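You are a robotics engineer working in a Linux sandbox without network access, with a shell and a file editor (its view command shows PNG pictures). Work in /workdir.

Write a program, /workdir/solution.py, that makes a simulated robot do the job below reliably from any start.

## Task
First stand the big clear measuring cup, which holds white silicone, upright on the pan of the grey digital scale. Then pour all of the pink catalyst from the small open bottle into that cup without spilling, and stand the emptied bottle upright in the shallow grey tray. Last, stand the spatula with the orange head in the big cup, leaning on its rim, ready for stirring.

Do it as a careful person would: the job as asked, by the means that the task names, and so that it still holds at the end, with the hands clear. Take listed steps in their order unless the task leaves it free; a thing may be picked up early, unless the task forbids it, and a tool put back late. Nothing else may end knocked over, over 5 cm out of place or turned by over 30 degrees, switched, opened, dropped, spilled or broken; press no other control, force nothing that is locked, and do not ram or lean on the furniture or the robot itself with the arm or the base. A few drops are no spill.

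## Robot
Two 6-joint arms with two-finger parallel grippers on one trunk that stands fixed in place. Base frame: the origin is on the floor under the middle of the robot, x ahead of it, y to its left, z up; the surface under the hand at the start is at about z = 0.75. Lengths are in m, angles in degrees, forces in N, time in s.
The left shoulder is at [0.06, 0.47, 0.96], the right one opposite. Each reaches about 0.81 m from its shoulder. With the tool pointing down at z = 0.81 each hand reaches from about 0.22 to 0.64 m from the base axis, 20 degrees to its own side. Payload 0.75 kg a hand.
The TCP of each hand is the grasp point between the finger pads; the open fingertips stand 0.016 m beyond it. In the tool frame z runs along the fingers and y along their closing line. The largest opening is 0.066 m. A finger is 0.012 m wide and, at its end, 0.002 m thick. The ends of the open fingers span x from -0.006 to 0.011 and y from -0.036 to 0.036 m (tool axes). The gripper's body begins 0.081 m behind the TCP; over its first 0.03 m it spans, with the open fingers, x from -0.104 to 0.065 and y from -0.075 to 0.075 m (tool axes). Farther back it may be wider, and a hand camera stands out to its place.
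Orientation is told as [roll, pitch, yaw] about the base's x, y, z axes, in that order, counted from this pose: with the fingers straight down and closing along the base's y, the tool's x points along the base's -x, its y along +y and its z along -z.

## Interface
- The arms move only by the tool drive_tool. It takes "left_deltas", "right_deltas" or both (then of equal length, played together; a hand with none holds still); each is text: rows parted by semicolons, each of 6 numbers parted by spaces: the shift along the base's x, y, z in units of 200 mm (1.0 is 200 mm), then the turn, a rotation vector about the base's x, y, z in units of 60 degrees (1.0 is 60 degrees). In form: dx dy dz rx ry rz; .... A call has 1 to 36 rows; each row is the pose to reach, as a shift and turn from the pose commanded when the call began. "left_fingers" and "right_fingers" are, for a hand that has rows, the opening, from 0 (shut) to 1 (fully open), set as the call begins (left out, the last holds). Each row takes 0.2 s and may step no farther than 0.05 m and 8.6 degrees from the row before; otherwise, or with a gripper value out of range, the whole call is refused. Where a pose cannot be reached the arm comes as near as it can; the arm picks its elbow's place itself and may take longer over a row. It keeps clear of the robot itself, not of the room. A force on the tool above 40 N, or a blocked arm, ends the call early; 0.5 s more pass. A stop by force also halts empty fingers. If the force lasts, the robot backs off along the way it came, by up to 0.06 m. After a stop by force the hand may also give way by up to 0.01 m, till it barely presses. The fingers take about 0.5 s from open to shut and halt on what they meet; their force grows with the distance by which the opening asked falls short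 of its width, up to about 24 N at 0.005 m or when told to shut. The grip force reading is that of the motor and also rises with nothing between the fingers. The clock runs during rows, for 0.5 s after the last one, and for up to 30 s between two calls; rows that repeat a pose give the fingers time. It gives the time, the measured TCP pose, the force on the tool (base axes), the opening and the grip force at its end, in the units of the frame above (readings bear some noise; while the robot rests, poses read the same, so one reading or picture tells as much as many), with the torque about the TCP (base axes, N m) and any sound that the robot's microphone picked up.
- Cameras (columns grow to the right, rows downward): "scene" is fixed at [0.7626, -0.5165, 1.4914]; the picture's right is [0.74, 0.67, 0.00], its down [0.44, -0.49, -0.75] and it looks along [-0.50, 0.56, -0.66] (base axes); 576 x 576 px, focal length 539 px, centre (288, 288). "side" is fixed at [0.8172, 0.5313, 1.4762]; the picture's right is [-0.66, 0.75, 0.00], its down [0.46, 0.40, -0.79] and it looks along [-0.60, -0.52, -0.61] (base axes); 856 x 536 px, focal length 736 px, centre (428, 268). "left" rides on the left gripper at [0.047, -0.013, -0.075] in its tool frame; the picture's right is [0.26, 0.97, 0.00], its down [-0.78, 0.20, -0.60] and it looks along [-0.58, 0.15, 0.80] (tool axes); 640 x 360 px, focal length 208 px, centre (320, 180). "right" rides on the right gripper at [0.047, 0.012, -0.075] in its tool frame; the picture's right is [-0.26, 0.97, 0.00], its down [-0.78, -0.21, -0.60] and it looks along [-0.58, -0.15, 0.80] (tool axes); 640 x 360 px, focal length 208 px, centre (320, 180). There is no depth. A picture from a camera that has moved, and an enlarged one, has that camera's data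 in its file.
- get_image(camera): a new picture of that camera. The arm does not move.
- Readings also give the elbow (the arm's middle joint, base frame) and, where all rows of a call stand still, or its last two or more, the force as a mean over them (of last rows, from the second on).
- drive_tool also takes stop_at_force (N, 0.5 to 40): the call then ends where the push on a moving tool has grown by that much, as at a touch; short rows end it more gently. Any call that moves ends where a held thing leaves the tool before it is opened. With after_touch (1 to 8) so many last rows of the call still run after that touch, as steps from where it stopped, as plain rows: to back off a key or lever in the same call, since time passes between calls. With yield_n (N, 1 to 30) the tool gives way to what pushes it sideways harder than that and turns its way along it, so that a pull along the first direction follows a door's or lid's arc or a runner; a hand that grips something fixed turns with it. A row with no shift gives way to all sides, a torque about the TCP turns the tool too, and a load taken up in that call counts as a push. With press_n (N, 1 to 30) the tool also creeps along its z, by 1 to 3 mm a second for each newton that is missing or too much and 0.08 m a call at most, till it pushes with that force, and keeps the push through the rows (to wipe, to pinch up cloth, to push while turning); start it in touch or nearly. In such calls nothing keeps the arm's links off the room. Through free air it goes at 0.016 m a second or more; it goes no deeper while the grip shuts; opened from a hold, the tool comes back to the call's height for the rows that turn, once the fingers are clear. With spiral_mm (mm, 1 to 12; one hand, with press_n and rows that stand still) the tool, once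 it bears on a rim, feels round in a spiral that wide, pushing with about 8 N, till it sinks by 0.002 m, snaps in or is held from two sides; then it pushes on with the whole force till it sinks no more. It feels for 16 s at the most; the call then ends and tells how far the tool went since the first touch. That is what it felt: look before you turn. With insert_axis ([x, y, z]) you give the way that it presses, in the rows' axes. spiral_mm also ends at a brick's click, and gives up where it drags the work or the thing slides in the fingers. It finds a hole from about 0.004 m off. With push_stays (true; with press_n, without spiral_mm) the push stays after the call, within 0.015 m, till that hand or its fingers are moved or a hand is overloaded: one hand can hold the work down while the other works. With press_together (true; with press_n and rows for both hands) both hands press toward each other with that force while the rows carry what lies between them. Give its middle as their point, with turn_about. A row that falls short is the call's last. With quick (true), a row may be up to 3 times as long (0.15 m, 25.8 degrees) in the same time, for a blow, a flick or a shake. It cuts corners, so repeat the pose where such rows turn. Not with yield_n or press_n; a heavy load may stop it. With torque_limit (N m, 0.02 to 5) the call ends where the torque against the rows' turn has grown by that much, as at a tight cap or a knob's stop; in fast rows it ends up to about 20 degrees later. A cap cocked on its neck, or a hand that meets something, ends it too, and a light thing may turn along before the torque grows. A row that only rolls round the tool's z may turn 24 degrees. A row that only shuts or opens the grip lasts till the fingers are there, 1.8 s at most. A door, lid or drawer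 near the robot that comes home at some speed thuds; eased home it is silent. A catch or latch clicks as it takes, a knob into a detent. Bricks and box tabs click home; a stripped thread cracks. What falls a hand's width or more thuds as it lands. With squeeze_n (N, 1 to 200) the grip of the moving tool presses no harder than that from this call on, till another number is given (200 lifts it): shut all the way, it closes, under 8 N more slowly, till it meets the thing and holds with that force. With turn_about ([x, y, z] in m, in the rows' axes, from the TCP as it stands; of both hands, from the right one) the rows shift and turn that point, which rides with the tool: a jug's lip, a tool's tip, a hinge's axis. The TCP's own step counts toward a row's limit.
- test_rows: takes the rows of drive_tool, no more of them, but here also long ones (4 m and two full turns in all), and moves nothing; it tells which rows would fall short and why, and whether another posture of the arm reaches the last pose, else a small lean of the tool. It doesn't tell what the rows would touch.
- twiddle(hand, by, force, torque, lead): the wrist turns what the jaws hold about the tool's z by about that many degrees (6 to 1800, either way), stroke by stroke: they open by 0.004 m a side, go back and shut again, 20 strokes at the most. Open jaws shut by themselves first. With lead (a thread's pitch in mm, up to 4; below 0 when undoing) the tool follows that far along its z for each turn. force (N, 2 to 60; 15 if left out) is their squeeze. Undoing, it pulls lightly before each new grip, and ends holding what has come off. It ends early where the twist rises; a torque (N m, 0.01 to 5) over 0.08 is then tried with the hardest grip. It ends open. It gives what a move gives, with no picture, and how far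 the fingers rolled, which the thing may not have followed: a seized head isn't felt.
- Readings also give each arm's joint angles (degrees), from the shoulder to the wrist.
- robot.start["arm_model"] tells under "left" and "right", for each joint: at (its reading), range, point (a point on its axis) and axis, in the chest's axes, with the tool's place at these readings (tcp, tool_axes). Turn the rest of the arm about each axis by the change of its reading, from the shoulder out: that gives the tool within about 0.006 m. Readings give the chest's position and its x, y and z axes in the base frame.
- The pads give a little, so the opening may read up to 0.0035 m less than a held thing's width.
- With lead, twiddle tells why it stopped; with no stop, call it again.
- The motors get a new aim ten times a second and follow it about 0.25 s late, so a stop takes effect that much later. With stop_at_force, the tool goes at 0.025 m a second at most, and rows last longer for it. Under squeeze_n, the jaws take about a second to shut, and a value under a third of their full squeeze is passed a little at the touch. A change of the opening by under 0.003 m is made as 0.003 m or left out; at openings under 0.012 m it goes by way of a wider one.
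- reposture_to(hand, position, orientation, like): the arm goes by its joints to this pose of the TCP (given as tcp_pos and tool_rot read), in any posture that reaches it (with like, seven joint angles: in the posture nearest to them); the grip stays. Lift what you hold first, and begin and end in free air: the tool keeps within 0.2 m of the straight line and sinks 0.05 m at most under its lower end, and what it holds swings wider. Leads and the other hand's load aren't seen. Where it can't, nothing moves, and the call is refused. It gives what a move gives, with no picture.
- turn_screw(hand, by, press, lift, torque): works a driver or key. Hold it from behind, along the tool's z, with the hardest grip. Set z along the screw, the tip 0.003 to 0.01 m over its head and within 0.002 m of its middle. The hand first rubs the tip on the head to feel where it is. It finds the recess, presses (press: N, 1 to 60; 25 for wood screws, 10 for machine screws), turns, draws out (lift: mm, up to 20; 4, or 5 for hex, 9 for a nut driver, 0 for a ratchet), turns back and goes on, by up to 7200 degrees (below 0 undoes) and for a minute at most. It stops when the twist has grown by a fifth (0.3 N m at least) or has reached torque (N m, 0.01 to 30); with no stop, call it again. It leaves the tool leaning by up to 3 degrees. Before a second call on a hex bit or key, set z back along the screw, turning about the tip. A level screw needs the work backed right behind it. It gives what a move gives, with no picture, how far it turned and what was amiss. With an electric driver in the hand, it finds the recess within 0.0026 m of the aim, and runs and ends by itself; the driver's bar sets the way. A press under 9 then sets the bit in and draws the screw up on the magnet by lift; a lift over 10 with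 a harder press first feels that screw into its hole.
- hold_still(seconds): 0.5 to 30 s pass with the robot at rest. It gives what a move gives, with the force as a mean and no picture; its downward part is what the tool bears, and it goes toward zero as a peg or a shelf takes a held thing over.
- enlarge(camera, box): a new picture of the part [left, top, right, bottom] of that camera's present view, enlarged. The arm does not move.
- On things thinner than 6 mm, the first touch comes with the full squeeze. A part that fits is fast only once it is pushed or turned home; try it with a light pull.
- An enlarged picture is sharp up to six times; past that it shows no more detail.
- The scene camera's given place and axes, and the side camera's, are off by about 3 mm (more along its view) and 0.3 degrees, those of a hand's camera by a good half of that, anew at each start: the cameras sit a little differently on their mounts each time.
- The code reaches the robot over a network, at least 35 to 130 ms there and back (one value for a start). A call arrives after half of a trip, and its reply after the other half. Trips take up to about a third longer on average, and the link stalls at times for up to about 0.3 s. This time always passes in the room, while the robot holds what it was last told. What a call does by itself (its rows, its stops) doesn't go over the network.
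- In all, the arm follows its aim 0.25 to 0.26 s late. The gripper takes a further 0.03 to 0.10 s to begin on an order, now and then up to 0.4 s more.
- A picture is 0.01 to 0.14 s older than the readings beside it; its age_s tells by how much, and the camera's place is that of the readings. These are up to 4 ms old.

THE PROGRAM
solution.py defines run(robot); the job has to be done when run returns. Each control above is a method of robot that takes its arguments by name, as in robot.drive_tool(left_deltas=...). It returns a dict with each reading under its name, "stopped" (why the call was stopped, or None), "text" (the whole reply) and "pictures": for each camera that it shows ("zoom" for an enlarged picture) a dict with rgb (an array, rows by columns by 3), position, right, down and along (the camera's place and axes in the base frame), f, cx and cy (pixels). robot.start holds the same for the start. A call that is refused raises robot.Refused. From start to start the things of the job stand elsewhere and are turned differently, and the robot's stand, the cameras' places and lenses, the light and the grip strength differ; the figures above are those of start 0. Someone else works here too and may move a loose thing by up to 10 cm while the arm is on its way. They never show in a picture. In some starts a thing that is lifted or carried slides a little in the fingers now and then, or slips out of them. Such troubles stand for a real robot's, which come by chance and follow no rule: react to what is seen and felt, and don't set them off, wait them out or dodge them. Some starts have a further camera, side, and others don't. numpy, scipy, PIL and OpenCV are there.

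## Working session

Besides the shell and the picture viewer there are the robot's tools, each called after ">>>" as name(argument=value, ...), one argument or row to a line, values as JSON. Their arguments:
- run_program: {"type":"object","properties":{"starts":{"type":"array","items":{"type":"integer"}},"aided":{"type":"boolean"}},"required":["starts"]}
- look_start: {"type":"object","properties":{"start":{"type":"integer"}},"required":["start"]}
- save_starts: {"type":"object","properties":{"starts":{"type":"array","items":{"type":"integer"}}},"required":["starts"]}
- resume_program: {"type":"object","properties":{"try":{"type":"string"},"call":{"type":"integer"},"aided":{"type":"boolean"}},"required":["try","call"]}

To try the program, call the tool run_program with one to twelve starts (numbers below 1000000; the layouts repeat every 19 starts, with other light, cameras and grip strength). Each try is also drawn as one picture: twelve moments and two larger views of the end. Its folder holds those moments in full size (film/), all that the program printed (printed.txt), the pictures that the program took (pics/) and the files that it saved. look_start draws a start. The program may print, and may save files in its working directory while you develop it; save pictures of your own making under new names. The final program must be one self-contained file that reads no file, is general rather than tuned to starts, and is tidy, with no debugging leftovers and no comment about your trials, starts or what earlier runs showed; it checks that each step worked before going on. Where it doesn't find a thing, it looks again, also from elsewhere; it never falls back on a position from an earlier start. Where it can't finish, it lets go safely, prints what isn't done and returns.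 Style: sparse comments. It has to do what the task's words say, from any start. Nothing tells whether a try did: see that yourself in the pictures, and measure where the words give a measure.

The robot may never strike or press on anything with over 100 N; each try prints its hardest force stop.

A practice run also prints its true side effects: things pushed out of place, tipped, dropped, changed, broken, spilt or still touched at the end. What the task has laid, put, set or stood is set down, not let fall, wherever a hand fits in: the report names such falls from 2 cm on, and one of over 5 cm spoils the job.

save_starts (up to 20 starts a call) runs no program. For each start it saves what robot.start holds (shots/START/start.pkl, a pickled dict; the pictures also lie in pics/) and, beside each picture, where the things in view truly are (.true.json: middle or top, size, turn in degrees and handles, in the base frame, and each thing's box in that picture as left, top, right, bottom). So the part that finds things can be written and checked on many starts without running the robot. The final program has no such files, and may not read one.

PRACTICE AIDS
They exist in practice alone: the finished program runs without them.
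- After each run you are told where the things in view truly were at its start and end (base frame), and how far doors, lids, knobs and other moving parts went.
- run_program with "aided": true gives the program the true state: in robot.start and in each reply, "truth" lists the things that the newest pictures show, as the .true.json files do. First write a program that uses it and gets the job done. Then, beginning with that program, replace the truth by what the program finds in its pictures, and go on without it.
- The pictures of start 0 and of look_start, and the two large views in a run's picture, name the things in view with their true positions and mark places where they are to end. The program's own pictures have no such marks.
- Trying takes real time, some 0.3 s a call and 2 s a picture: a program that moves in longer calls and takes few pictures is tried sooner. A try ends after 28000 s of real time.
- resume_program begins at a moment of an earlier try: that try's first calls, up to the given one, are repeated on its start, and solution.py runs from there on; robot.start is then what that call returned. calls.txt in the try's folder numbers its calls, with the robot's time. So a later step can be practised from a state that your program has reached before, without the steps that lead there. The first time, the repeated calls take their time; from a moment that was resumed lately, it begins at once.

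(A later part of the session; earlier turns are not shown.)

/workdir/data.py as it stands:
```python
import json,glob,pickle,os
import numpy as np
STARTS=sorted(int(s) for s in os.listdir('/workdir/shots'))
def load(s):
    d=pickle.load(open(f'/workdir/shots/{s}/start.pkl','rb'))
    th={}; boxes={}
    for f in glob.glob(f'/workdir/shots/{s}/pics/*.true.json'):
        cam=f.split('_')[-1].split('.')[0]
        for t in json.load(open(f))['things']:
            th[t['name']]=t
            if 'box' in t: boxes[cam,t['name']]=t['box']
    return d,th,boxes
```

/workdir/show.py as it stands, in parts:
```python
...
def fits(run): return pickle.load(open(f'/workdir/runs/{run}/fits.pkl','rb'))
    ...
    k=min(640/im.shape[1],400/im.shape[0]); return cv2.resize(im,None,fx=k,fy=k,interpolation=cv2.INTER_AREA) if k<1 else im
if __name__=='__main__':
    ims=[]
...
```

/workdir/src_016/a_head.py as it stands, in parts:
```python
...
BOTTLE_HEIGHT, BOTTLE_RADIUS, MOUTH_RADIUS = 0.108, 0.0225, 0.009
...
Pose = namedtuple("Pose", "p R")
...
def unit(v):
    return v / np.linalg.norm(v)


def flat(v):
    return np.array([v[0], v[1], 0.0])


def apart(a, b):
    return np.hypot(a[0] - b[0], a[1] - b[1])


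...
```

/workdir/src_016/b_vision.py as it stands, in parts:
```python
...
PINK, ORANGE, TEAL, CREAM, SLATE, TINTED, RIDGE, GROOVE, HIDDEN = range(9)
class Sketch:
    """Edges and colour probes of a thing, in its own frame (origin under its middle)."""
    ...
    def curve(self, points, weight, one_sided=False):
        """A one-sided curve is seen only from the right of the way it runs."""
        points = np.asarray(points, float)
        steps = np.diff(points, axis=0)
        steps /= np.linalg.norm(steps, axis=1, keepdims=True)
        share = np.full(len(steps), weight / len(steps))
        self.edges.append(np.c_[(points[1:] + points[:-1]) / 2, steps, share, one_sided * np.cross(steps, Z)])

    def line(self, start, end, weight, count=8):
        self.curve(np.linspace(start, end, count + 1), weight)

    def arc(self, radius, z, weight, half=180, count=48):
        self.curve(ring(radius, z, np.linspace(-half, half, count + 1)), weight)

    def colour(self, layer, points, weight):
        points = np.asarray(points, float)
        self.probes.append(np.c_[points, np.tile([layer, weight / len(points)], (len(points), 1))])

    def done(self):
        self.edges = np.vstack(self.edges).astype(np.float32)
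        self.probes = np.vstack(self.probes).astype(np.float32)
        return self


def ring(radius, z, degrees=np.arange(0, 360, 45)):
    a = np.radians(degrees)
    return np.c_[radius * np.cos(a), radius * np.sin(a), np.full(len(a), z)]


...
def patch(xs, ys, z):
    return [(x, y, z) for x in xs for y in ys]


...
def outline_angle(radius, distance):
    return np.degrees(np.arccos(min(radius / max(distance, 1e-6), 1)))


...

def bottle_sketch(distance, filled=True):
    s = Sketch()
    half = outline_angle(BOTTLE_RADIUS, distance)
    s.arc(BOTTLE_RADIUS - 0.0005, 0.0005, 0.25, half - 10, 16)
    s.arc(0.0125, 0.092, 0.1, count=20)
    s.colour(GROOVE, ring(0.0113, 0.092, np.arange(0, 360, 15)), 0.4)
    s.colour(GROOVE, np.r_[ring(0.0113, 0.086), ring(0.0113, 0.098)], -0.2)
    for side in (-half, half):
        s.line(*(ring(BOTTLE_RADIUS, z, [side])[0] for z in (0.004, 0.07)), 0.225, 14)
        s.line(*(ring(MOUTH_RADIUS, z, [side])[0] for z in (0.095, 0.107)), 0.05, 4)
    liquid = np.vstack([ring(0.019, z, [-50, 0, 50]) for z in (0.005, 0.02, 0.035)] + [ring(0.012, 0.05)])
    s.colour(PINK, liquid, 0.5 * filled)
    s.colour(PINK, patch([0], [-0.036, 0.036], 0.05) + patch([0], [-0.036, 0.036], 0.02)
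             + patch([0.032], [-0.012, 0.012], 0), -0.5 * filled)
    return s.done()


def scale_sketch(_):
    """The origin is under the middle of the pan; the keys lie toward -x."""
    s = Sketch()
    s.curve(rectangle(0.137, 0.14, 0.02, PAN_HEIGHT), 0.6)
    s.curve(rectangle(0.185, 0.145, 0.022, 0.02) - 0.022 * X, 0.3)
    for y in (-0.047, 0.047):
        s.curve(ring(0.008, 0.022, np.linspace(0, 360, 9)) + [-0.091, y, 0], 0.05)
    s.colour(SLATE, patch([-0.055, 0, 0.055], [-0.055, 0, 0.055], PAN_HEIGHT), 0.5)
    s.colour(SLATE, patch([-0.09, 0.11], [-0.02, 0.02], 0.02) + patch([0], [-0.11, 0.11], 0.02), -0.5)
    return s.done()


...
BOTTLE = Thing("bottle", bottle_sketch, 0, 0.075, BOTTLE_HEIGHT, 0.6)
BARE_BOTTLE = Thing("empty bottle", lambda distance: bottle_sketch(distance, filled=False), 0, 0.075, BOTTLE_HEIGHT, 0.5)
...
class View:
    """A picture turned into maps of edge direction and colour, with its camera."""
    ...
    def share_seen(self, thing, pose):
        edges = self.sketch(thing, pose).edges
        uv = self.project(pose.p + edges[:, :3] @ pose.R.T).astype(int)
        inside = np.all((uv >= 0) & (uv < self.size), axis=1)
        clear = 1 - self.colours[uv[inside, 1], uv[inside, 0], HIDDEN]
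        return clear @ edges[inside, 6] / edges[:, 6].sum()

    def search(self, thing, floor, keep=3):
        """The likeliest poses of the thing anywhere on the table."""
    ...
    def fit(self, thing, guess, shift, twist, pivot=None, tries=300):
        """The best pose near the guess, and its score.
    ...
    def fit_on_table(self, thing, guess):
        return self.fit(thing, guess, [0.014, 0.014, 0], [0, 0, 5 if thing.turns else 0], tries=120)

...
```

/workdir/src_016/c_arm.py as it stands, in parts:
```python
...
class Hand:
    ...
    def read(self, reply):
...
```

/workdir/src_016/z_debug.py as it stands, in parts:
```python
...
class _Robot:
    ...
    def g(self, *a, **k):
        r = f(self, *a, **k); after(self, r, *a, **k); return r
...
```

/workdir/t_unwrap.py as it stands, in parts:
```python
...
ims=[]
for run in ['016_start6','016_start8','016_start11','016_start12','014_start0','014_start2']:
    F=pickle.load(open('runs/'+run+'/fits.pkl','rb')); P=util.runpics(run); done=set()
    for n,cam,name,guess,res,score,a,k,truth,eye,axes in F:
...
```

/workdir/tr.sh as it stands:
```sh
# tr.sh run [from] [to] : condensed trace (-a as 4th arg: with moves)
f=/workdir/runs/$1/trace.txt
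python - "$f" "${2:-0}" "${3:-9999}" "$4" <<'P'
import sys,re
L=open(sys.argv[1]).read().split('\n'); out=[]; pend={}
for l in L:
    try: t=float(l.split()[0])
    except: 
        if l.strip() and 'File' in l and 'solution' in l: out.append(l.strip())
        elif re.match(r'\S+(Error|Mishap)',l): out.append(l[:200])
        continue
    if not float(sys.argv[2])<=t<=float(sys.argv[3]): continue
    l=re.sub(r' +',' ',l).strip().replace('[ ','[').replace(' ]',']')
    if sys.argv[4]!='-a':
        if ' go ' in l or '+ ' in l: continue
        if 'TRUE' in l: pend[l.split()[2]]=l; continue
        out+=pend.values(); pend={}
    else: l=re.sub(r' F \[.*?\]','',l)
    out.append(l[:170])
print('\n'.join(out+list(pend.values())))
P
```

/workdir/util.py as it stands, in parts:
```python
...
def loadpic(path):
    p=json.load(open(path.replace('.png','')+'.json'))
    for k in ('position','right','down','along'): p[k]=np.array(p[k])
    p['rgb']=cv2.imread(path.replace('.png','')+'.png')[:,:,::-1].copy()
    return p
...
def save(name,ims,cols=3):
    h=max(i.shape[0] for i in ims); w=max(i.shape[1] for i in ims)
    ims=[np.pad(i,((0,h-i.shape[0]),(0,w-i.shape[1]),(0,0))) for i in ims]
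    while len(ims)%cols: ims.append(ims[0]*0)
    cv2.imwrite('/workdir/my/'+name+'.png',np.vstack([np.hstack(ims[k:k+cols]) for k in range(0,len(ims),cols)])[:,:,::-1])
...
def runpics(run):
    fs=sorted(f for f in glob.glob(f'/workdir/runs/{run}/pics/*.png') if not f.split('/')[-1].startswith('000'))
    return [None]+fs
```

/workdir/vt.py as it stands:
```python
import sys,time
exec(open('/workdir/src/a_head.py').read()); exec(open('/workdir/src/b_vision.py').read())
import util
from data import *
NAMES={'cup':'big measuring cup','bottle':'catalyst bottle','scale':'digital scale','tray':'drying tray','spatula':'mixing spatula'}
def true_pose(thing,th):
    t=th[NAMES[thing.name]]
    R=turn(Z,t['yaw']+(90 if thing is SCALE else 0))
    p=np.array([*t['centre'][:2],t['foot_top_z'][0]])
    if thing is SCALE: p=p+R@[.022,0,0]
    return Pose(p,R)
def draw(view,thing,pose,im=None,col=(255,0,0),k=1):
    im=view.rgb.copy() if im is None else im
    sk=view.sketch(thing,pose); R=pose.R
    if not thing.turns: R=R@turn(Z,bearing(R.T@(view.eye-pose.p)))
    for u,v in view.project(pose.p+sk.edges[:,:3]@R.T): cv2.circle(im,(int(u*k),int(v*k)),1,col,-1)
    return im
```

View /workdir/my/z.png

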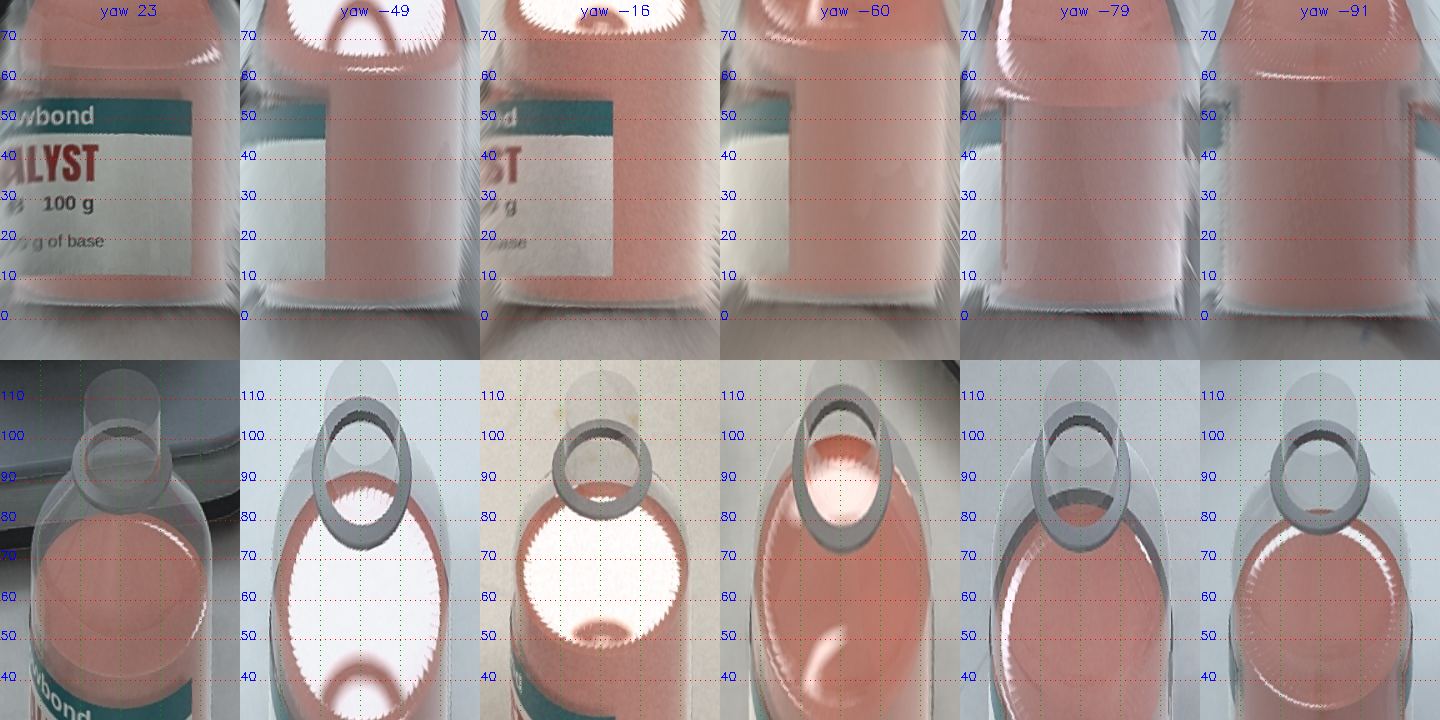

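```bash
cd /workdir && cat > t_empty.py <<'E'
from vt import *
import pickle,glob
ims=[]
for run in ['016_start6','016_start8','016_start10','016_start11','016_start12','014_start0','014_start2','014_start3','014_start5']:
    F=pickle.load(open('runs/'+run+'/fits.pkl','rb')); P=util.runpics(run); last={}
    for n,cam,name,guess,res,score,a,k,truth,eye,axes in F:
        if name=='tray' and cam in('scene+','side+') and truth['bottle']['centre'][2]<.81 and apart(truth['bottle']['centre'],truth['tray']['centre'])<.06: last[cam]=n
    for cam,n in last.items():
        im=util.loadpic(P[n])['rgb']; k=380/im.shape[0]; im=cv2.resize(im,None,fx=k,fy=k,interpolation=cv2.INTER_AREA); w=im.shape[1]; im=im[:,(w-380)//2:(w+380)//2].copy()
        cv2.putText(im,'%s %s %d'%(run,cam,n),(5,20),0,.5,(255,0,0),1); ims.append(im)
util.save('z',ims,4)
E
python t_empty.py
```

```text
(no output)
```

View /workdir/my/z.png

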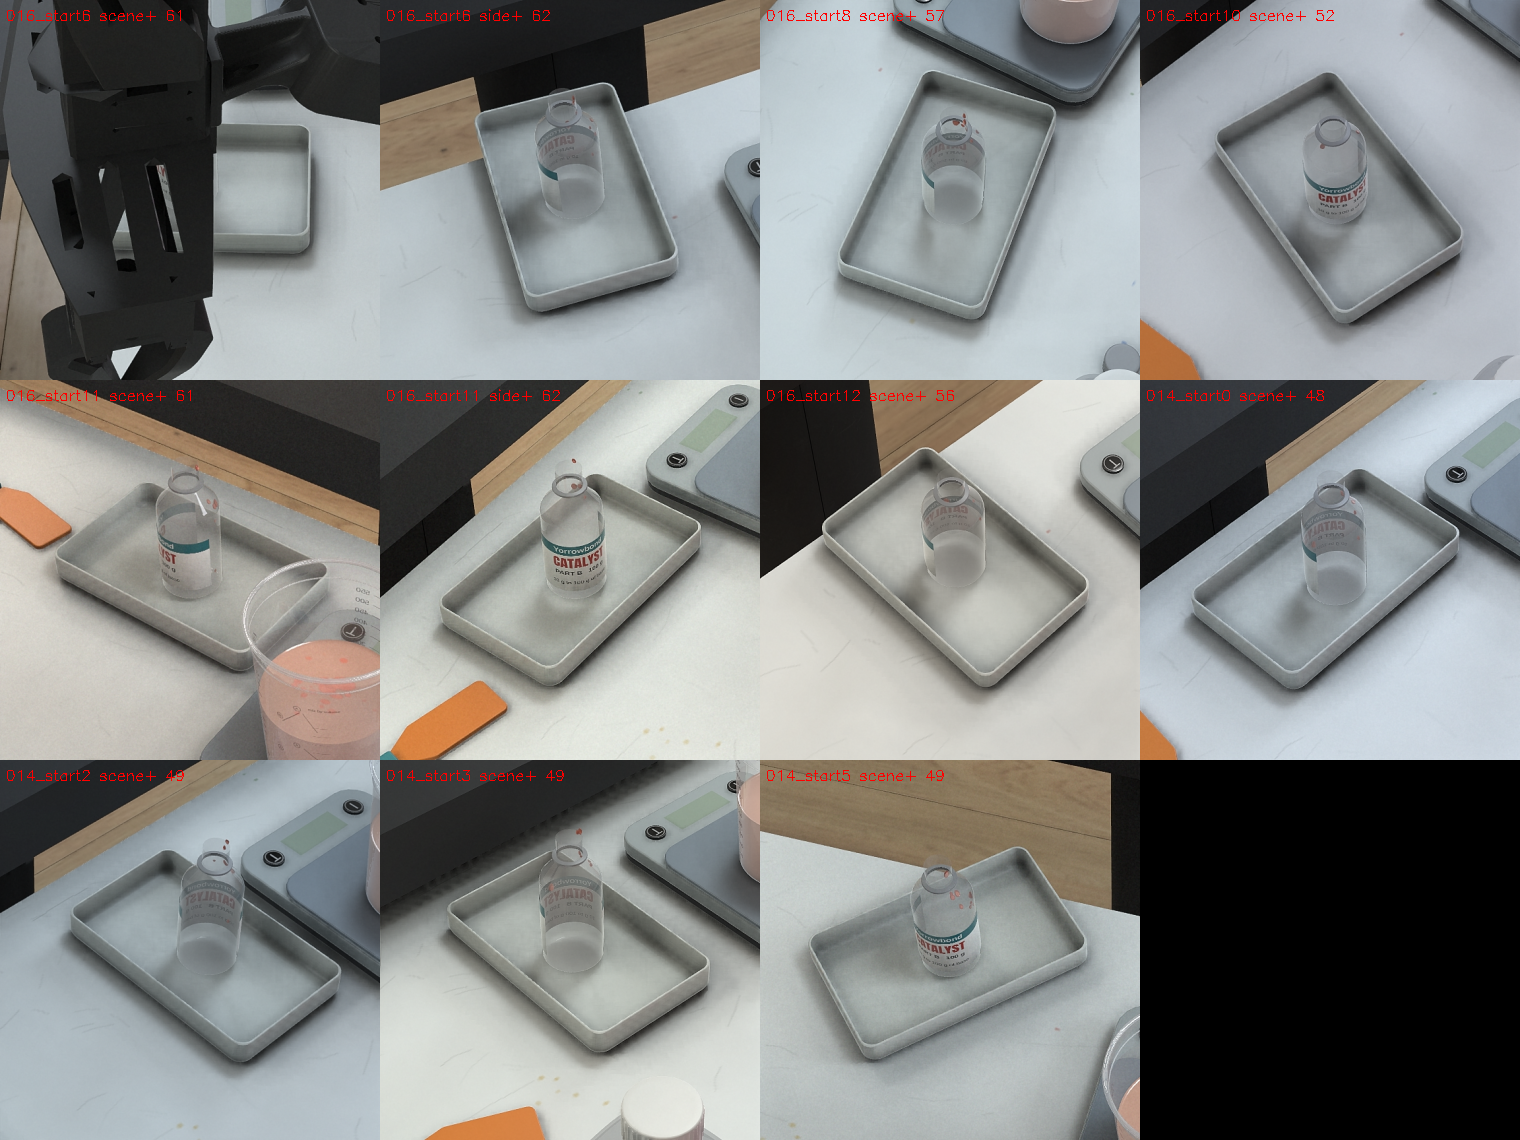

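```bash
cd /workdir && python - <<'E'
s=open('src/b_vision.py').read()
a=s.index('def bottle_sketch'); b=s.index('def scale_sketch')
new='''def bottle_sketch(distance, filled=True):
    s = Sketch()
    half = outline_angle(BOTTLE_RADIUS, distance)
    s.arc(BOTTLE_RADIUS - 0.0015, 0.001, 0.2, half - 10, 16)
    for z in (0.01, 0.045, 0.054):
        s.arc(BOTTLE_RADIUS, z, 0.1, half - 10, 16)
    for z in (0.01, 0.054):
        s.curve(ring(BOTTLE_RADIUS, z, np.linspace(half + 20, 340 - half, 17)), 0.02 if filled else 0.1)
    s.colour(TEAL, ring(BOTTLE_RADIUS, 0.0495, np.linspace(10 - half, half - 10, 9)), 0.15)
    s.arc(0.0125, 0.0925, 0.2, count=20)
    s.colour(GROOVE, ring(0.0113, 0.0925, np.arange(0, 360, 15)), 0.3)
    s.colour(GROOVE, np.r_[ring(0.0113, 0.086), ring(0.0113, 0.099)], -0.2)
    for side in (-half, half):
        s.line(*(ring(BOTTLE_RADIUS, z, [side])[0] for z in (0.004, 0.07)), 0.225, 14)
        s.line(*(ring(MOUTH_RADIUS, z, [side])[0] for z in (0.095, 0.107)), 0.05, 4)
    liquid = np.vstack([ring(0.019, z, [-50, 0, 50]) for z in (0.005, 0.02, 0.035)] + [ring(0.012, 0.05)])
    s.colour(PINK, liquid, 0.5 * filled)
    s.colour(PINK, patch([0], [-0.036, 0.036], 0.05) + patch([0], [-0.036, 0.036], 0.02)
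             + patch([0.032], [-0.012, 0.012], 0), -0.5 * filled)
    return s.done()


'''
open('src/b_vision.py','w').write(s[:a]+new+s[b:])
E
cat > t_bottle.py <<'E'
from vt import *
import pickle,glob,collections
from multiprocessing import Pool
cv2.setNumThreads(1)
def one(run):
    R=[]
    F=pickle.load(open(run+'/fits.pkl','rb')); P=util.runpics(run[5:]); seen=set()
    for n,cam,name,guess,res,score,a,k,truth,eye,axes in F:
        c=np.array(truth['bottle']['centre']); tilt=truth['bottle']['tilt']
        if name=='tray' and cam in('scene+','side+') and c[2]<.81 and tilt<5 and apart(c,truth['tray']['centre'])<.06 and n not in seen:
            seen.add(n); v=View(util.loadpic(P[n])); T=Pose(c-0.054*Z,np.eye(3))
            if v.share_seen(BARE_BOTTLE,T)<.5: continue
            cands=[v.fit_on_table(BARE_BOTTLE,g) for g in v.search(BARE_BOTTLE,lambda t,x,y:0*x+.753)]
            good=[(s,p) for p,s in cands if apart(p.p,c)<.012]; bad=[s for p,s in cands if apart(p.p,c)>=.012]
            R.append(('room empty',(max([s for s,p in good],default=0),v.fit_on_table(BARE_BOTTLE,T)[1],max(bad,default=0))))
        if 'bottle' not in name or cam in('scene','side') or n in seen: continue
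        th=BOTTLE if name=='bottle' else BARE_BOTTLE; g=Pose(*guess)
        v=View(util.loadpic(P[n])); v.eye,v.axes=eye,axes
        if np.linalg.norm(eye)<0.2:
            if c[2]<.79: continue
            seen.add(n)
            p0,s0=v.fit(th,g,[0.012,0.002,0.01],[2,7,2],pivot=np.zeros(3)); e=[]
            for d in ([-.017,0,-.022],[.02,0,0.01]):
                p1,s1=v.fit(th,Pose(g.p+d,g.R),[0.012,0.002,0.01],[2,7,2],pivot=np.zeros(3))
                e.append(np.linalg.norm(p1.p+p1.R[:,2]*0.06-p0.p-p0.R[:,2]*0.06)*1000)
            loc=-p0.R.T@p0.p*1000
            R.append(('held: score, spread, z, x, pitch',(s0,max(e),loc[2],loc[0],np.degrees(np.arctan2(-p0.R[2,2],-p0.R[0,2])))))
        elif tilt<5:
            seen.add(n)
            p,s=v.fit(th,g,*a,**k); d=p.p+p.R[:,2]*.054-c; out=unit(flat(c-eye))
            if apart(g.p,c)>.03: R.append(('false '+name+cam[:4],(s,score,v.share_seen(th,p),p.p[0])))
            else: R.append((name+' '+cam[:5].replace('scene','room').replace('side+','room')+(' in tray' if c[2]>.806 else '')+': score, old, along, across, z, old along',(s,score,d@out*1000,np.cross(out,d)[2]*1000,d[2]*1000,(res[0]+res[1][:,2]*.054-c)@out*1000)))
    return R
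if __name__=='__main__':
    np.set_printoptions(linewidth=200,suppress=True)
    R=collections.defaultdict(list)
    with Pool(2) as P:
        for r in P.map(one,sorted(sum([glob.glob('runs/%s_start*'%a) for a in sys.argv[1:]],[]))):
            for k,v in r: R[k].append(v)
    for k,v in sorted(R.items()): print(k,len(v)); print(np.round(np.array(v).T,2) if len(v)<16 else np.percentile(v,[0,10,50,90,100],axis=0).T.round(2))
E
time python t_bottle.py 014 016
```

```text
bottle right: score, old, along, across, z, old along 52
[[  0.94   0.98   1.07   1.24   1.28]
 [  0.53   0.57   0.69   0.99   1.13]
 [ -4.08  -3.81  -1.09   4.55  10.53]
 [-12.04  -3.94   2.81   3.85   5.18]
 [ -2.63  -0.96   0.74   4.53   7.46]
 [ -6.07  -4.23  -1.67   5.62  11.55]]
bottle room: score, old, along, across, z, old along 38
[[ 0.82  0.86  1.2   1.27  1.37]
 [ 0.62  0.63  0.96  1.13  1.24]
 [-2.09  0.44  2.23  4.21  8.6 ]
 [-7.09 -0.75  1.83  6.14  6.18]
 [ 0.    0.    0.    0.    0.  ]
 [-2.93 -0.08  2.23  4.48 10.2 ]]
empty bottle right in tray: score, old, along, across, z, old along 9
[[ 0.96  0.82  0.94  0.74  0.66  0.87  0.77  0.71  0.84]
 [ 0.56  0.47  0.52  0.47  0.46  0.7   0.66  0.45  0.56]
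 [ 1.06  0.91  4.99  2.36  0.64  0.72  1.12 -0.62 -4.44]
 [-1.44 -0.53  4.6  -2.06 -0.33  1.86 -1.03  2.75  0.98]
 [-2.19  0.57 -2.53 -1.47 -1.39  1.27 -0.19 -1.32  0.68]
 [12.58  0.63  4.58 -0.75  1.51  2.1  14.9  -0.83 -3.93]]
empty bottle right: score, old, along, across, z, old along 6
[[ 0.87  1.13  1.16  1.1   0.95  1.18]
 [ 0.85  0.97  0.87  0.83  0.68  0.89]
 [-0.99 -2.61 -0.35 -4.42  0.21 -3.55]
 [-1.82 -3.14 -2.21  3.83 -3.78 -1.65]
 [-0.72  0.84  1.11  1.37 -0.63  2.99]
 [-1.51 -2.    0.37 -4.27  0.6  -3.03]]
empty bottle room in tray: score, old, along, across, z, old along 3
[[ 0.67  0.67  0.67]
 [ 0.53  0.53  0.53]
 [ 6.72  6.82  6.89]
 [ 1.28  1.29  1.27]
 [-4.   -4.   -4.  ]
 [ 5.56  5.44  5.43]]
false empty bottlerigh 28
[[0.32 0.41 0.54 0.59 0.67]
 [0.25 0.6  0.73 0.83 0.84]
 [0.1  0.12 0.61 1.   1.  ]
 [0.46 0.74 0.76 0.76 0.78]]
false empty bottlescen 53
[[0.15 0.27 0.3  0.35 0.44]
 [0.13 0.24 0.29 0.35 0.44]
 [0.42 0.99 1.   1.   1.  ]
 [0.37 0.37 0.72 0.72 0.72]]
false empty bottleside 57
[[0.11 0.14 0.29 0.32 0.36]
 [0.07 0.1  0.27 0.28 0.3 ]
 [0.53 0.96 1.   1.   1.  ]
 [0.31 0.31 0.7  0.74 0.74]]
held: score, spread, z, x, pitch 61
[[ 0.76  0.84  1.    1.16  1.19]
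 [ 0.03  0.04  0.08  0.25  5.26]
 [45.17 46.3  50.8  58.71 59.72]
 [-3.07 -0.6   6.63  8.48 17.04]
 [34.31 35.2  35.94 39.17 41.16]]
room empty 10
[[0.7  0.75 0.71 0.73 0.86 0.65 0.86 0.72 0.76 0.74]
 [0.69 0.75 0.71 0.73 0.86 0.65 0.86 0.72 0.72 0.74]
 [0.25 0.31 0.31 0.39 0.33 0.24 0.24 0.36 0.37 0.4 ]]
real	2m23.485s
user	4m16.396s
sys	0m6.828s
```

```bash
cd /workdir && python slips.py 014 015 016 | cut -c1-420; sh tr.sh 016_start7 95 135 | cut -c1-150 | head -40
```

```text
014_start0 259 cup moved [ 8. -4. -3.] hand 135 mm off
014_start2 268 bottle moved [ -3. -16.   2.] hand 180 mm off; 270 bottle moved [ 1. 13. -2.] hand 206 mm off
014_start3 111 bottle slid [ 0.  8. -1.] z=0.992; 223 spatula LOST hand z=0.897; 317 bottle moved [ -6. -21.   2.] hand 173 mm off; 319 bottle moved [ 4. 16. -2.] hand 197 mm off
014_start5 
014_start6 
014_start7 104 bottle slid [17. -0. 22.] z=0.804; 107 bottle LOST hand z=0.993
016_start10 
016_start11 336 spatula LOST hand z=0.900; 446 spatula moved [11. 18. -8.] hand 54 mm off; 448 spatula moved [-14.  28.  -8.] hand 108 mm off
016_start12 
016_start6 
016_start7 169 bottle LOST hand z=1.011; 172 bottle moved [-42.  25.  -7.] hand 50 mm off; 173 bottle moved [ -18.  -11. -125.] hand 27 mm off
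016_start8 
97.0 fit 39 right bottle 0.74 seen 1.00 [0.506 -0.136 0.758] up [-0.3 -1.2] yaw -1
97.0 learn right [-0. 0.7 -0.6 -2.8 1.4 -3.5] [2. 0.7 -0.3 2.8 2.5 0.9]
97.0 fit 39 right bottle 0.74 seen 1.00 [0.5 -0.131 0.753] up [-0.1 -0.5] yaw 0
97.0 sight bottle [0.5 -0.131 0.753]
100.8 fit 40 right bottle 0.98 seen 1.00 [0.507 -0.126 0.753] up [-0.2 -0.4] yaw 0
100.8 sight bottle [0.506 -0.126 0.753]
102.0 fit 41 right bottle 0.96 seen 1.00 [0.506 -0.127 0.752] up [-0.2 -0.5] yaw 0
102.0 sight bottle [0.505 -0.128 0.752]
104.5 fit 42 right empty bottle 0.68 seen 0.91 [0.497 -0.132 0.751] up [0.3 -0.4] yaw 0
104.5 sight empty bottle [0.498 -0.133 0.751]
106.7 TRUE bottle [0.496, -0.132, 0.804] yaw -126.0 tilt 0
106.7 fingers right 0 0.0374
106.7 fit 43 right empty bottle 0.67 seen 0.88 [0.054 0.001 0.017] up [-47.2 -0.5] yaw -126
106.7 held empty bottle [5.6 1.1 -8.2] turn [-0.2 1.5 0.5]
109.8 TRUE bottle [0.495, -0.13, 0.832] yaw -126.0 tilt 1
109.8 fit 44 right empty bottle 0.69 seen 0.83 [0.056 0.001 0.019] up [-45.1 -0.3] yaw -128
113.8 TRUE bottle [0.494, -0.152, 0.995] yaw -128.0 tilt 1
113.8 fit 45 right empty bottle 0.67 seen 0.91 [0.056 0.002 0.016] up [-47.2 -1.] yaw -126
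113.8 still cup True
120.6 TRUE bottle [0.411, 0.118, 1.005] yaw -102.0 tilt 33
120.6 fit 47 right empty bottle 0.73 seen 0.88 [0.053 0.001 0.02] up [-45.5 -0.6] yaw -128
128.5 TRUE bottle [0.445, 0.091, 0.951] yaw -83.0 tilt 55
130.4 still cup True
130.4 fit 49 right empty bottle 0.55 seen 0.77 [0.055 0.003 0.016] up [-46.7 -1.9] yaw -126
134.0 TRUE cup [0.395, 0.095, 0.836] yaw -15.0 tilt 0
134.0 TRUE bottle [0.452, 0.087, 0.957] yaw -82.0 tilt 66
```

```bash
cd /workdir && grep -n "TRUE cup\|touch left\|held cup\|fingers left\| left cup" runs/016_start8/trace.txt | cut -c1-170 | head -30; grep -n "TRUE scale" runs/016_start8/trace.txt | head -2;  awk '$1>255' runs/016_start8/trace.txt | grep -v " fit \|still" | sed 's/  */ /g' | cut -c1-190 | tail -60
```

```text
1:   0.0       TRUE cup [0.486, 0.244, 0.811] yaw 167.0 tilt 0
8:   5.7   fingers left 0.6 0.04
25:  24.0     fit 10 left cup 0.84 seen 0.91 [0.479 0.246 0.754] up [-0.7 -0.3] yaw -0
27:  24.0     fit 10 left cup 0.84 seen 0.91 [0.481 0.244 0.752] up [-0.6 -0.2] yaw -0
30:  25.4     fit 11 left cup 0.81 seen 0.90 [0.48  0.244 0.752] up [-0.4 -0.2] yaw -0
34:  28.6     fit 12 left cup 0.63 seen 0.76 [0.478 0.242 0.751] up [ 0.  -0.7] yaw -0
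36:  30.6       TRUE cup [0.489, 0.249, 0.811] yaw 176.0 tilt 0
37:  30.6   fingers left 0 0.0038
38:  30.6     fit 13 left cup 0.72 seen 0.67 [0.009 0.037 0.094] up [-3.7  4.4] yaw 61
39:  32.4       TRUE cup [0.479, 0.253, 0.813] yaw 175.0 tilt 3
41:  33.7       TRUE cup [0.489, 0.249, 0.835] yaw 176.0 tilt 2
43:  33.7     fit 14 left cup 0.71 seen 0.68 [0.009 0.038 0.095] up [-2.9  3.6] yaw 61
44:  35.7       TRUE cup [0.49, 0.248, 0.87] yaw 176.0 tilt 2
46:  35.7     fit 15 left cup 0.67 seen 0.70 [0.008 0.037 0.091] up [-2.1  3.7] yaw 61
49:  40.9       TRUE cup [0.409, 0.058, 0.889] yaw 153.0 tilt 1
51:  42.0       TRUE cup [0.401, 0.054, 0.875] yaw 151.0 tilt 1
53:  42.0     fit 17 left cup 0.65 seen 0.71 [0.01  0.038 0.095] up [-3.4  3.6] yaw 61
54:  43.6       TRUE cup [0.403, 0.053, 0.865] yaw 151.0 tilt 1
56:  44.8       TRUE cup [0.403, 0.053, 0.851] yaw 151.0 tilt 1
58:  45.7       TRUE cup [0.403, 0.053, 0.848] yaw 151.0 tilt 1
60:  46.7       TRUE cup [0.403, 0.053, 0.846] yaw 151.0 tilt 1
62:  47.7       TRUE cup [0.403, 0.053, 0.842] yaw 151.0 tilt 1
64:  48.6       TRUE cup [0.403, 0.053, 0.839] yaw 151.0 tilt 1
66:  49.6       TRUE cup [0.402, 0.053, 0.836] yaw 151.0 tilt 1
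69:  51.5       TRUE cup [0.404, 0.051, 0.836] yaw 152.0 tilt 0
72:  52.5   touch left 1.4
73:  54.0   fingers left 0.6 0.0397
76:  57.4     fit 18 left cup 0.90 seen 0.90 [0.399 0.049 0.777] up [-0.7  0.1] yaw 0
155: 134.3       TRUE cup [0.407, 0.051, 0.835] yaw 155.0 tilt 0
471: 415.8       TRUE cup [0.413, 0.051, 0.836] yaw 157.0 tilt 0
5:   0.0       TRUE scale [0.37, 0.05, 0.762] yaw -90.0 tilt 0
 366.7 TRUE spatula [0.35, -0.424, 0.754] yaw 19.0 tilt 1
 366.7 fingers right 0 0.0135
 368.4 TRUE spatula [0.341, -0.423, 0.771] yaw 19.0 tilt 1
 368.4 go r [ 0.292 -0.441 0.796 90. -10.49 ] err [-7.9 -2.6 -9.7] off [ 3. 1. -4. -1. -1.] F [2.8, -1.4, -11.9] w 0.0135 q [ 8 7 0 146 0 28 -11] #298
 368.4 held spatula [-11.5 -1.4 1.4] turn [-0.5 0.2 -0.2]
 370.6 TRUE spatula [0.343, -0.42, 0.884] yaw 19.0 tilt 2
 370.6 go r [ 0.292 -0.441 0.91 90. -10.49 ] err [ -5.9 -0.5 -11.6] off [ 3. 1. -4. -1. -1.] F [2.3, 1.4, -10.8] w 0.0135 q [ 8 -14 0 138 0 57 -12] #300
 372.6 TRUE spatula [0.348, -0.418, 1.033] yaw 20.0 tilt 2
 372.6 go r [ 0.292 -0.441 1.06 90. -10.49 ] err [ -0.5 1.3 -12.4] off [ 3. 1. -4. -1. -1.] F [3.8, 0.2, -8.1] w 0.0135 q [ 8 -22 0 115 0 88 -12] #301
 379.7 TRUE spatula [0.42, -0.412, 1.041] yaw 178.0 tilt 2
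 379.7 go r [ 0.476 -0.415 1.06 90. -168. ] err [-2.4 -1.8 -6.8] off [ 3. 1. -4. -1. -1.] F [-17.4, -1.5, -8.2] w 0.0135 q [ 8 12 0 76 0 92 -169] #302
 387.9 TRUE spatula [0.309, -0.093, 1.05] yaw -157.0 tilt 72
 388.8 go r [ 0.307 -0.094 1.13 15. -168. ] err [ 11.5 -3.2 -19.8] off [ 3. 1. -4. -1. -1.] F [6.6, 9.3, 1.2] w 0.0135 q [ 56 -15 0 124 0 -3 -169] #305
 392.9 TRUE spatula [0.436, 0.033, 1.033] yaw 174.0 tilt 83
 392.9 go r [ 0.431 0.027 1.108 5. -168. ] err [ 7.4 -6.9 -15.8] off [ 3. 1. -4. -1. -1.] F [-9.8, -11.7, -0.6] w 0.0135 q [ 53 17 0 95 -1 -17 -169] #307
 394.0 TRUE spatula [0.433, 0.041, 1.044] yaw 169.0 tilt 84
 394.0 go r [ 0.431 0.027 1.108 5. -168. ] err [ 4.8 -0.9 -4.4] off [-4. 8. 12. -3. -0.] F [-7.2, -11.9, -4.0] w 0.0135 q [ 54 17 0 94 0 -17 -169] #308
 395.0 TRUE spatula [0.429, 0.044, 1.044] yaw 169.0 tilt 84
 395.0 go r [ 0.431 0.027 1.108 5. -168. ] err [ 1. 2.1 -5.1] off [-9. 9. 16. -3. -0.] F [1.1, -0.8, -2.8] w 0.0135 q [ 54 17 0 94 1 -17 -169] #309
 396.0 TRUE spatula [0.427, 0.045, 1.045] yaw 169.0 tilt 84
 396.0 go r [ 0.431 0.027 1.108 5. -168. ] err [-0. 3.1 -4.2] off [-10. 7. 22. -3. -0.] F [4.6, 9.2, -2.2] w 0.0135 q [ 54 17 0 94 -1 -17 -167] #310
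 397.7 TRUE spatula [0.428, 0.043, 1.042] yaw 167.0 tilt 85
 397.7 go r [ 0.431 0.027 1.098 5. -168. ] err [-0.2 1. 3.2] off [-10. 7. 22. -3. -0.] F [7.3, 8.6, 2.3] w 0.0135 q [ 54 17 0 95 0 -19 -169] #313
 398.7 TRUE spatula [0.428, 0.042, 1.04] yaw 166.0 tilt 85
 398.7 go r [ 0.431 0.027 1.098 5. -168. ] err [-0.4 0.1 1.3] off [-10. 6. 18. -3. 0.] F [4.4, 7.6, 2.5] w 0.0135 q [ 54 17 0 95 1 -19 -169] #314
 401.2 TRUE spatula [0.432, 0.045, 0.968] yaw -174.0 tilt 78
 401.2 go r [ 0.444 0.039 1.02 12. -168. ] err [-5.1 -3.8 8. ] off [-10. 6. 18. -3. 0.] F [-8.1, -8.0, 3.0] w 0.0135 q [ 54 24 0 95 -1 -19 -167] #315
 402.5 TRUE spatula [0.437, 0.048, 0.959] yaw -172.0 tilt 78
 402.5 go r [ 0.444 0.039 1.02 12. -168. ] err [-0.5 -0. -1.4] off [-5. 10. 10. -2. -0.] F [-10.2, -12.4, 1.7] w 0.0135 q [ 54 26 0 94 0 -19 -169] #316
 404.1 TRUE spatula [0.441, 0.045, 0.919] yaw -166.0 tilt 75
 404.1 go r [ 0.45 0.039 0.977 15. -168. ] err [-0.7 0.1 0.9] off [-5. 10. 10. -2. -0.] F [-9.2, -10.6, 2.5] w 0.0135 q [ 54 29 0 94 -1 -19 -168] #317
 405.1 TRUE spatula [0.442, 0.046, 0.911] yaw -166.0 tilt 75
 405.1 go r [ 0.45 0.039 0.969 15. -168. ] err [0.5 0.5 1.9] off [-5. 10. 9. -2. -0.] F [-2.6, -1.5, 5.2] w 0.0135 q [ 53 30 0 94 -1 -20 -167] #318
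 406.0 TRUE spatula [0.442, 0.046, 0.909] yaw -166.0 tilt 75
 406.0 go r [ 0.45 0.039 0.966 15. -168. ] err [0.8 0.7 2.1] off [-5. 10. 9. -2. -0.] F [-1.8, -2.3, 4.9] w 0.0135 q [ 53 31 0 94 -1 -21 -167] #319
 407.0 go r [ 0.45 0.039 0.963 15. -168. ] err [1.1 1.1 3.9] off [-5. 10. 9. -2. -0.] F [2.4, 1.8, 6.1] w 0.0135 q [ 53 31 0 94 -1 -21 -167] #320
 407.9 TRUE spatula [0.443, 0.047, 0.905] yaw -167.0 tilt 75
 407.9 go r [ 0.45 0.039 0.96 15. -168. ] err [1.2 1. 4.3] off [-5. 10. 9. -2. -0.] F [0.9, 1.3, 6.4] w 0.0135 q [ 53 31 0 94 -1 -22 -167] #321
 408.9 TRUE spatula [0.443, 0.047, 0.901] yaw -167.0 tilt 75
 408.9 go r [ 0.45 0.039 0.957 15. -168. ] err [1.6 1.3 4. ] off [-5. 10. 9. -2. -0.] F [1.3, 0.6, 6.0] w 0.0135 q [ 53 32 0 94 -1 -22 -167] #322
 409.9 TRUE spatula [0.443, 0.046, 0.897] yaw -166.0 tilt 75
 409.9 go r [ 0.45 0.039 0.954 15. -168. ] err [1.4 0.7 2.8] off [-5. 10. 9. -2. -0.] F [0.0, 0.6, 5.5] w 0.0135 q [ 53 32 0 94 -1 -22 -167] #323
 410.8 TRUE spatula [0.443, 0.046, 0.895] yaw -167.0 tilt 75
 410.8 go r [ 0.45 0.039 0.951 15. -168. ] err [1.5 0.9 3.9] off [-5. 10. 9. -2. -0.] F [0.8, 1.1, 5.7] w 0.0135 q [ 53 32 0 94 -1 -23 -167] #324
 411.8 TRUE spatula [0.443, 0.047, 0.893] yaw -167.0 tilt 75
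 411.8 go r [ 0.45 0.039 0.948 15. -168. ] err [1.7 1.1 4.6] off [-5. 10. 9. -2. -0.] F [1.1, 0.5, 6.6] w 0.0135 q [ 53 33 0 94 -1 -23 -167] #325
 412.8 TRUE spatula [0.443, 0.047, 0.891] yaw -167.0 tilt 75
 412.8 go r [ 0.45 0.039 0.945 15. -168. ] err [1.6 1.1 5.6] off [-5. 10. 9. -2. -0.] F [-0.2, 2.8, 6.2] w 0.0135 q [ 53 33 0 94 -1 -24 -167] #326
 413.7 TRUE spatula [0.443, 0.047, 0.888] yaw -167.0 tilt 75
 413.7 go r [ 0.45 0.039 0.942 15. -168. ] err [1.3 1.3 5.1] off [-5. 10. 9. -2. -0.] F [1.1, 3.6, 6.1] w 0.0135 q [ 53 33 0 94 -1 -24 -167] #327
 413.7 touch right -3.9
 415.8 TRUE cup [0.413, 0.051, 0.836] yaw 157.0 tilt 0
 415.8 TRUE spatula [0.44, 0.054, 0.875] yaw -168.0 tilt 58
 415.8 fingers right 0.35 0.0235
 417.3 fingers right 0.6 0.0394
 419.9 go r [ 0.458 0.021 1.026 15. -168. ] err [ 0.2 1.8 -28.5] off [-5. 10. 9. -2. -0.] F [0.4, 1.3, -9.1] w 0.0394 q [ 52 26 0 94 -1 -13 -168] #330
 423.1 go r [ 0.33 -0.059 1.078 15. -168. ] err [ 4.5 4.4 -9.5] off [-5. 10. 9. -2. -0.] F [9.0, 12.5, -2.8] w 0.0394 q [ 58 -3 0 121 1 -13 -169] #331
 426.0 go r [ 0.296 -0.428 1.08 90. 0. ] err [-3.5 1.1 -5.1] off [0. 0. 3. 0. 0.] F [2.3, 1.8, -7.2] w 0.0394 q [ 10 -21 0 109 0 94 0] #332
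 426.0 share 103 scene+ 1.0
 426.0 DONE stand_spatula_in_cup
```

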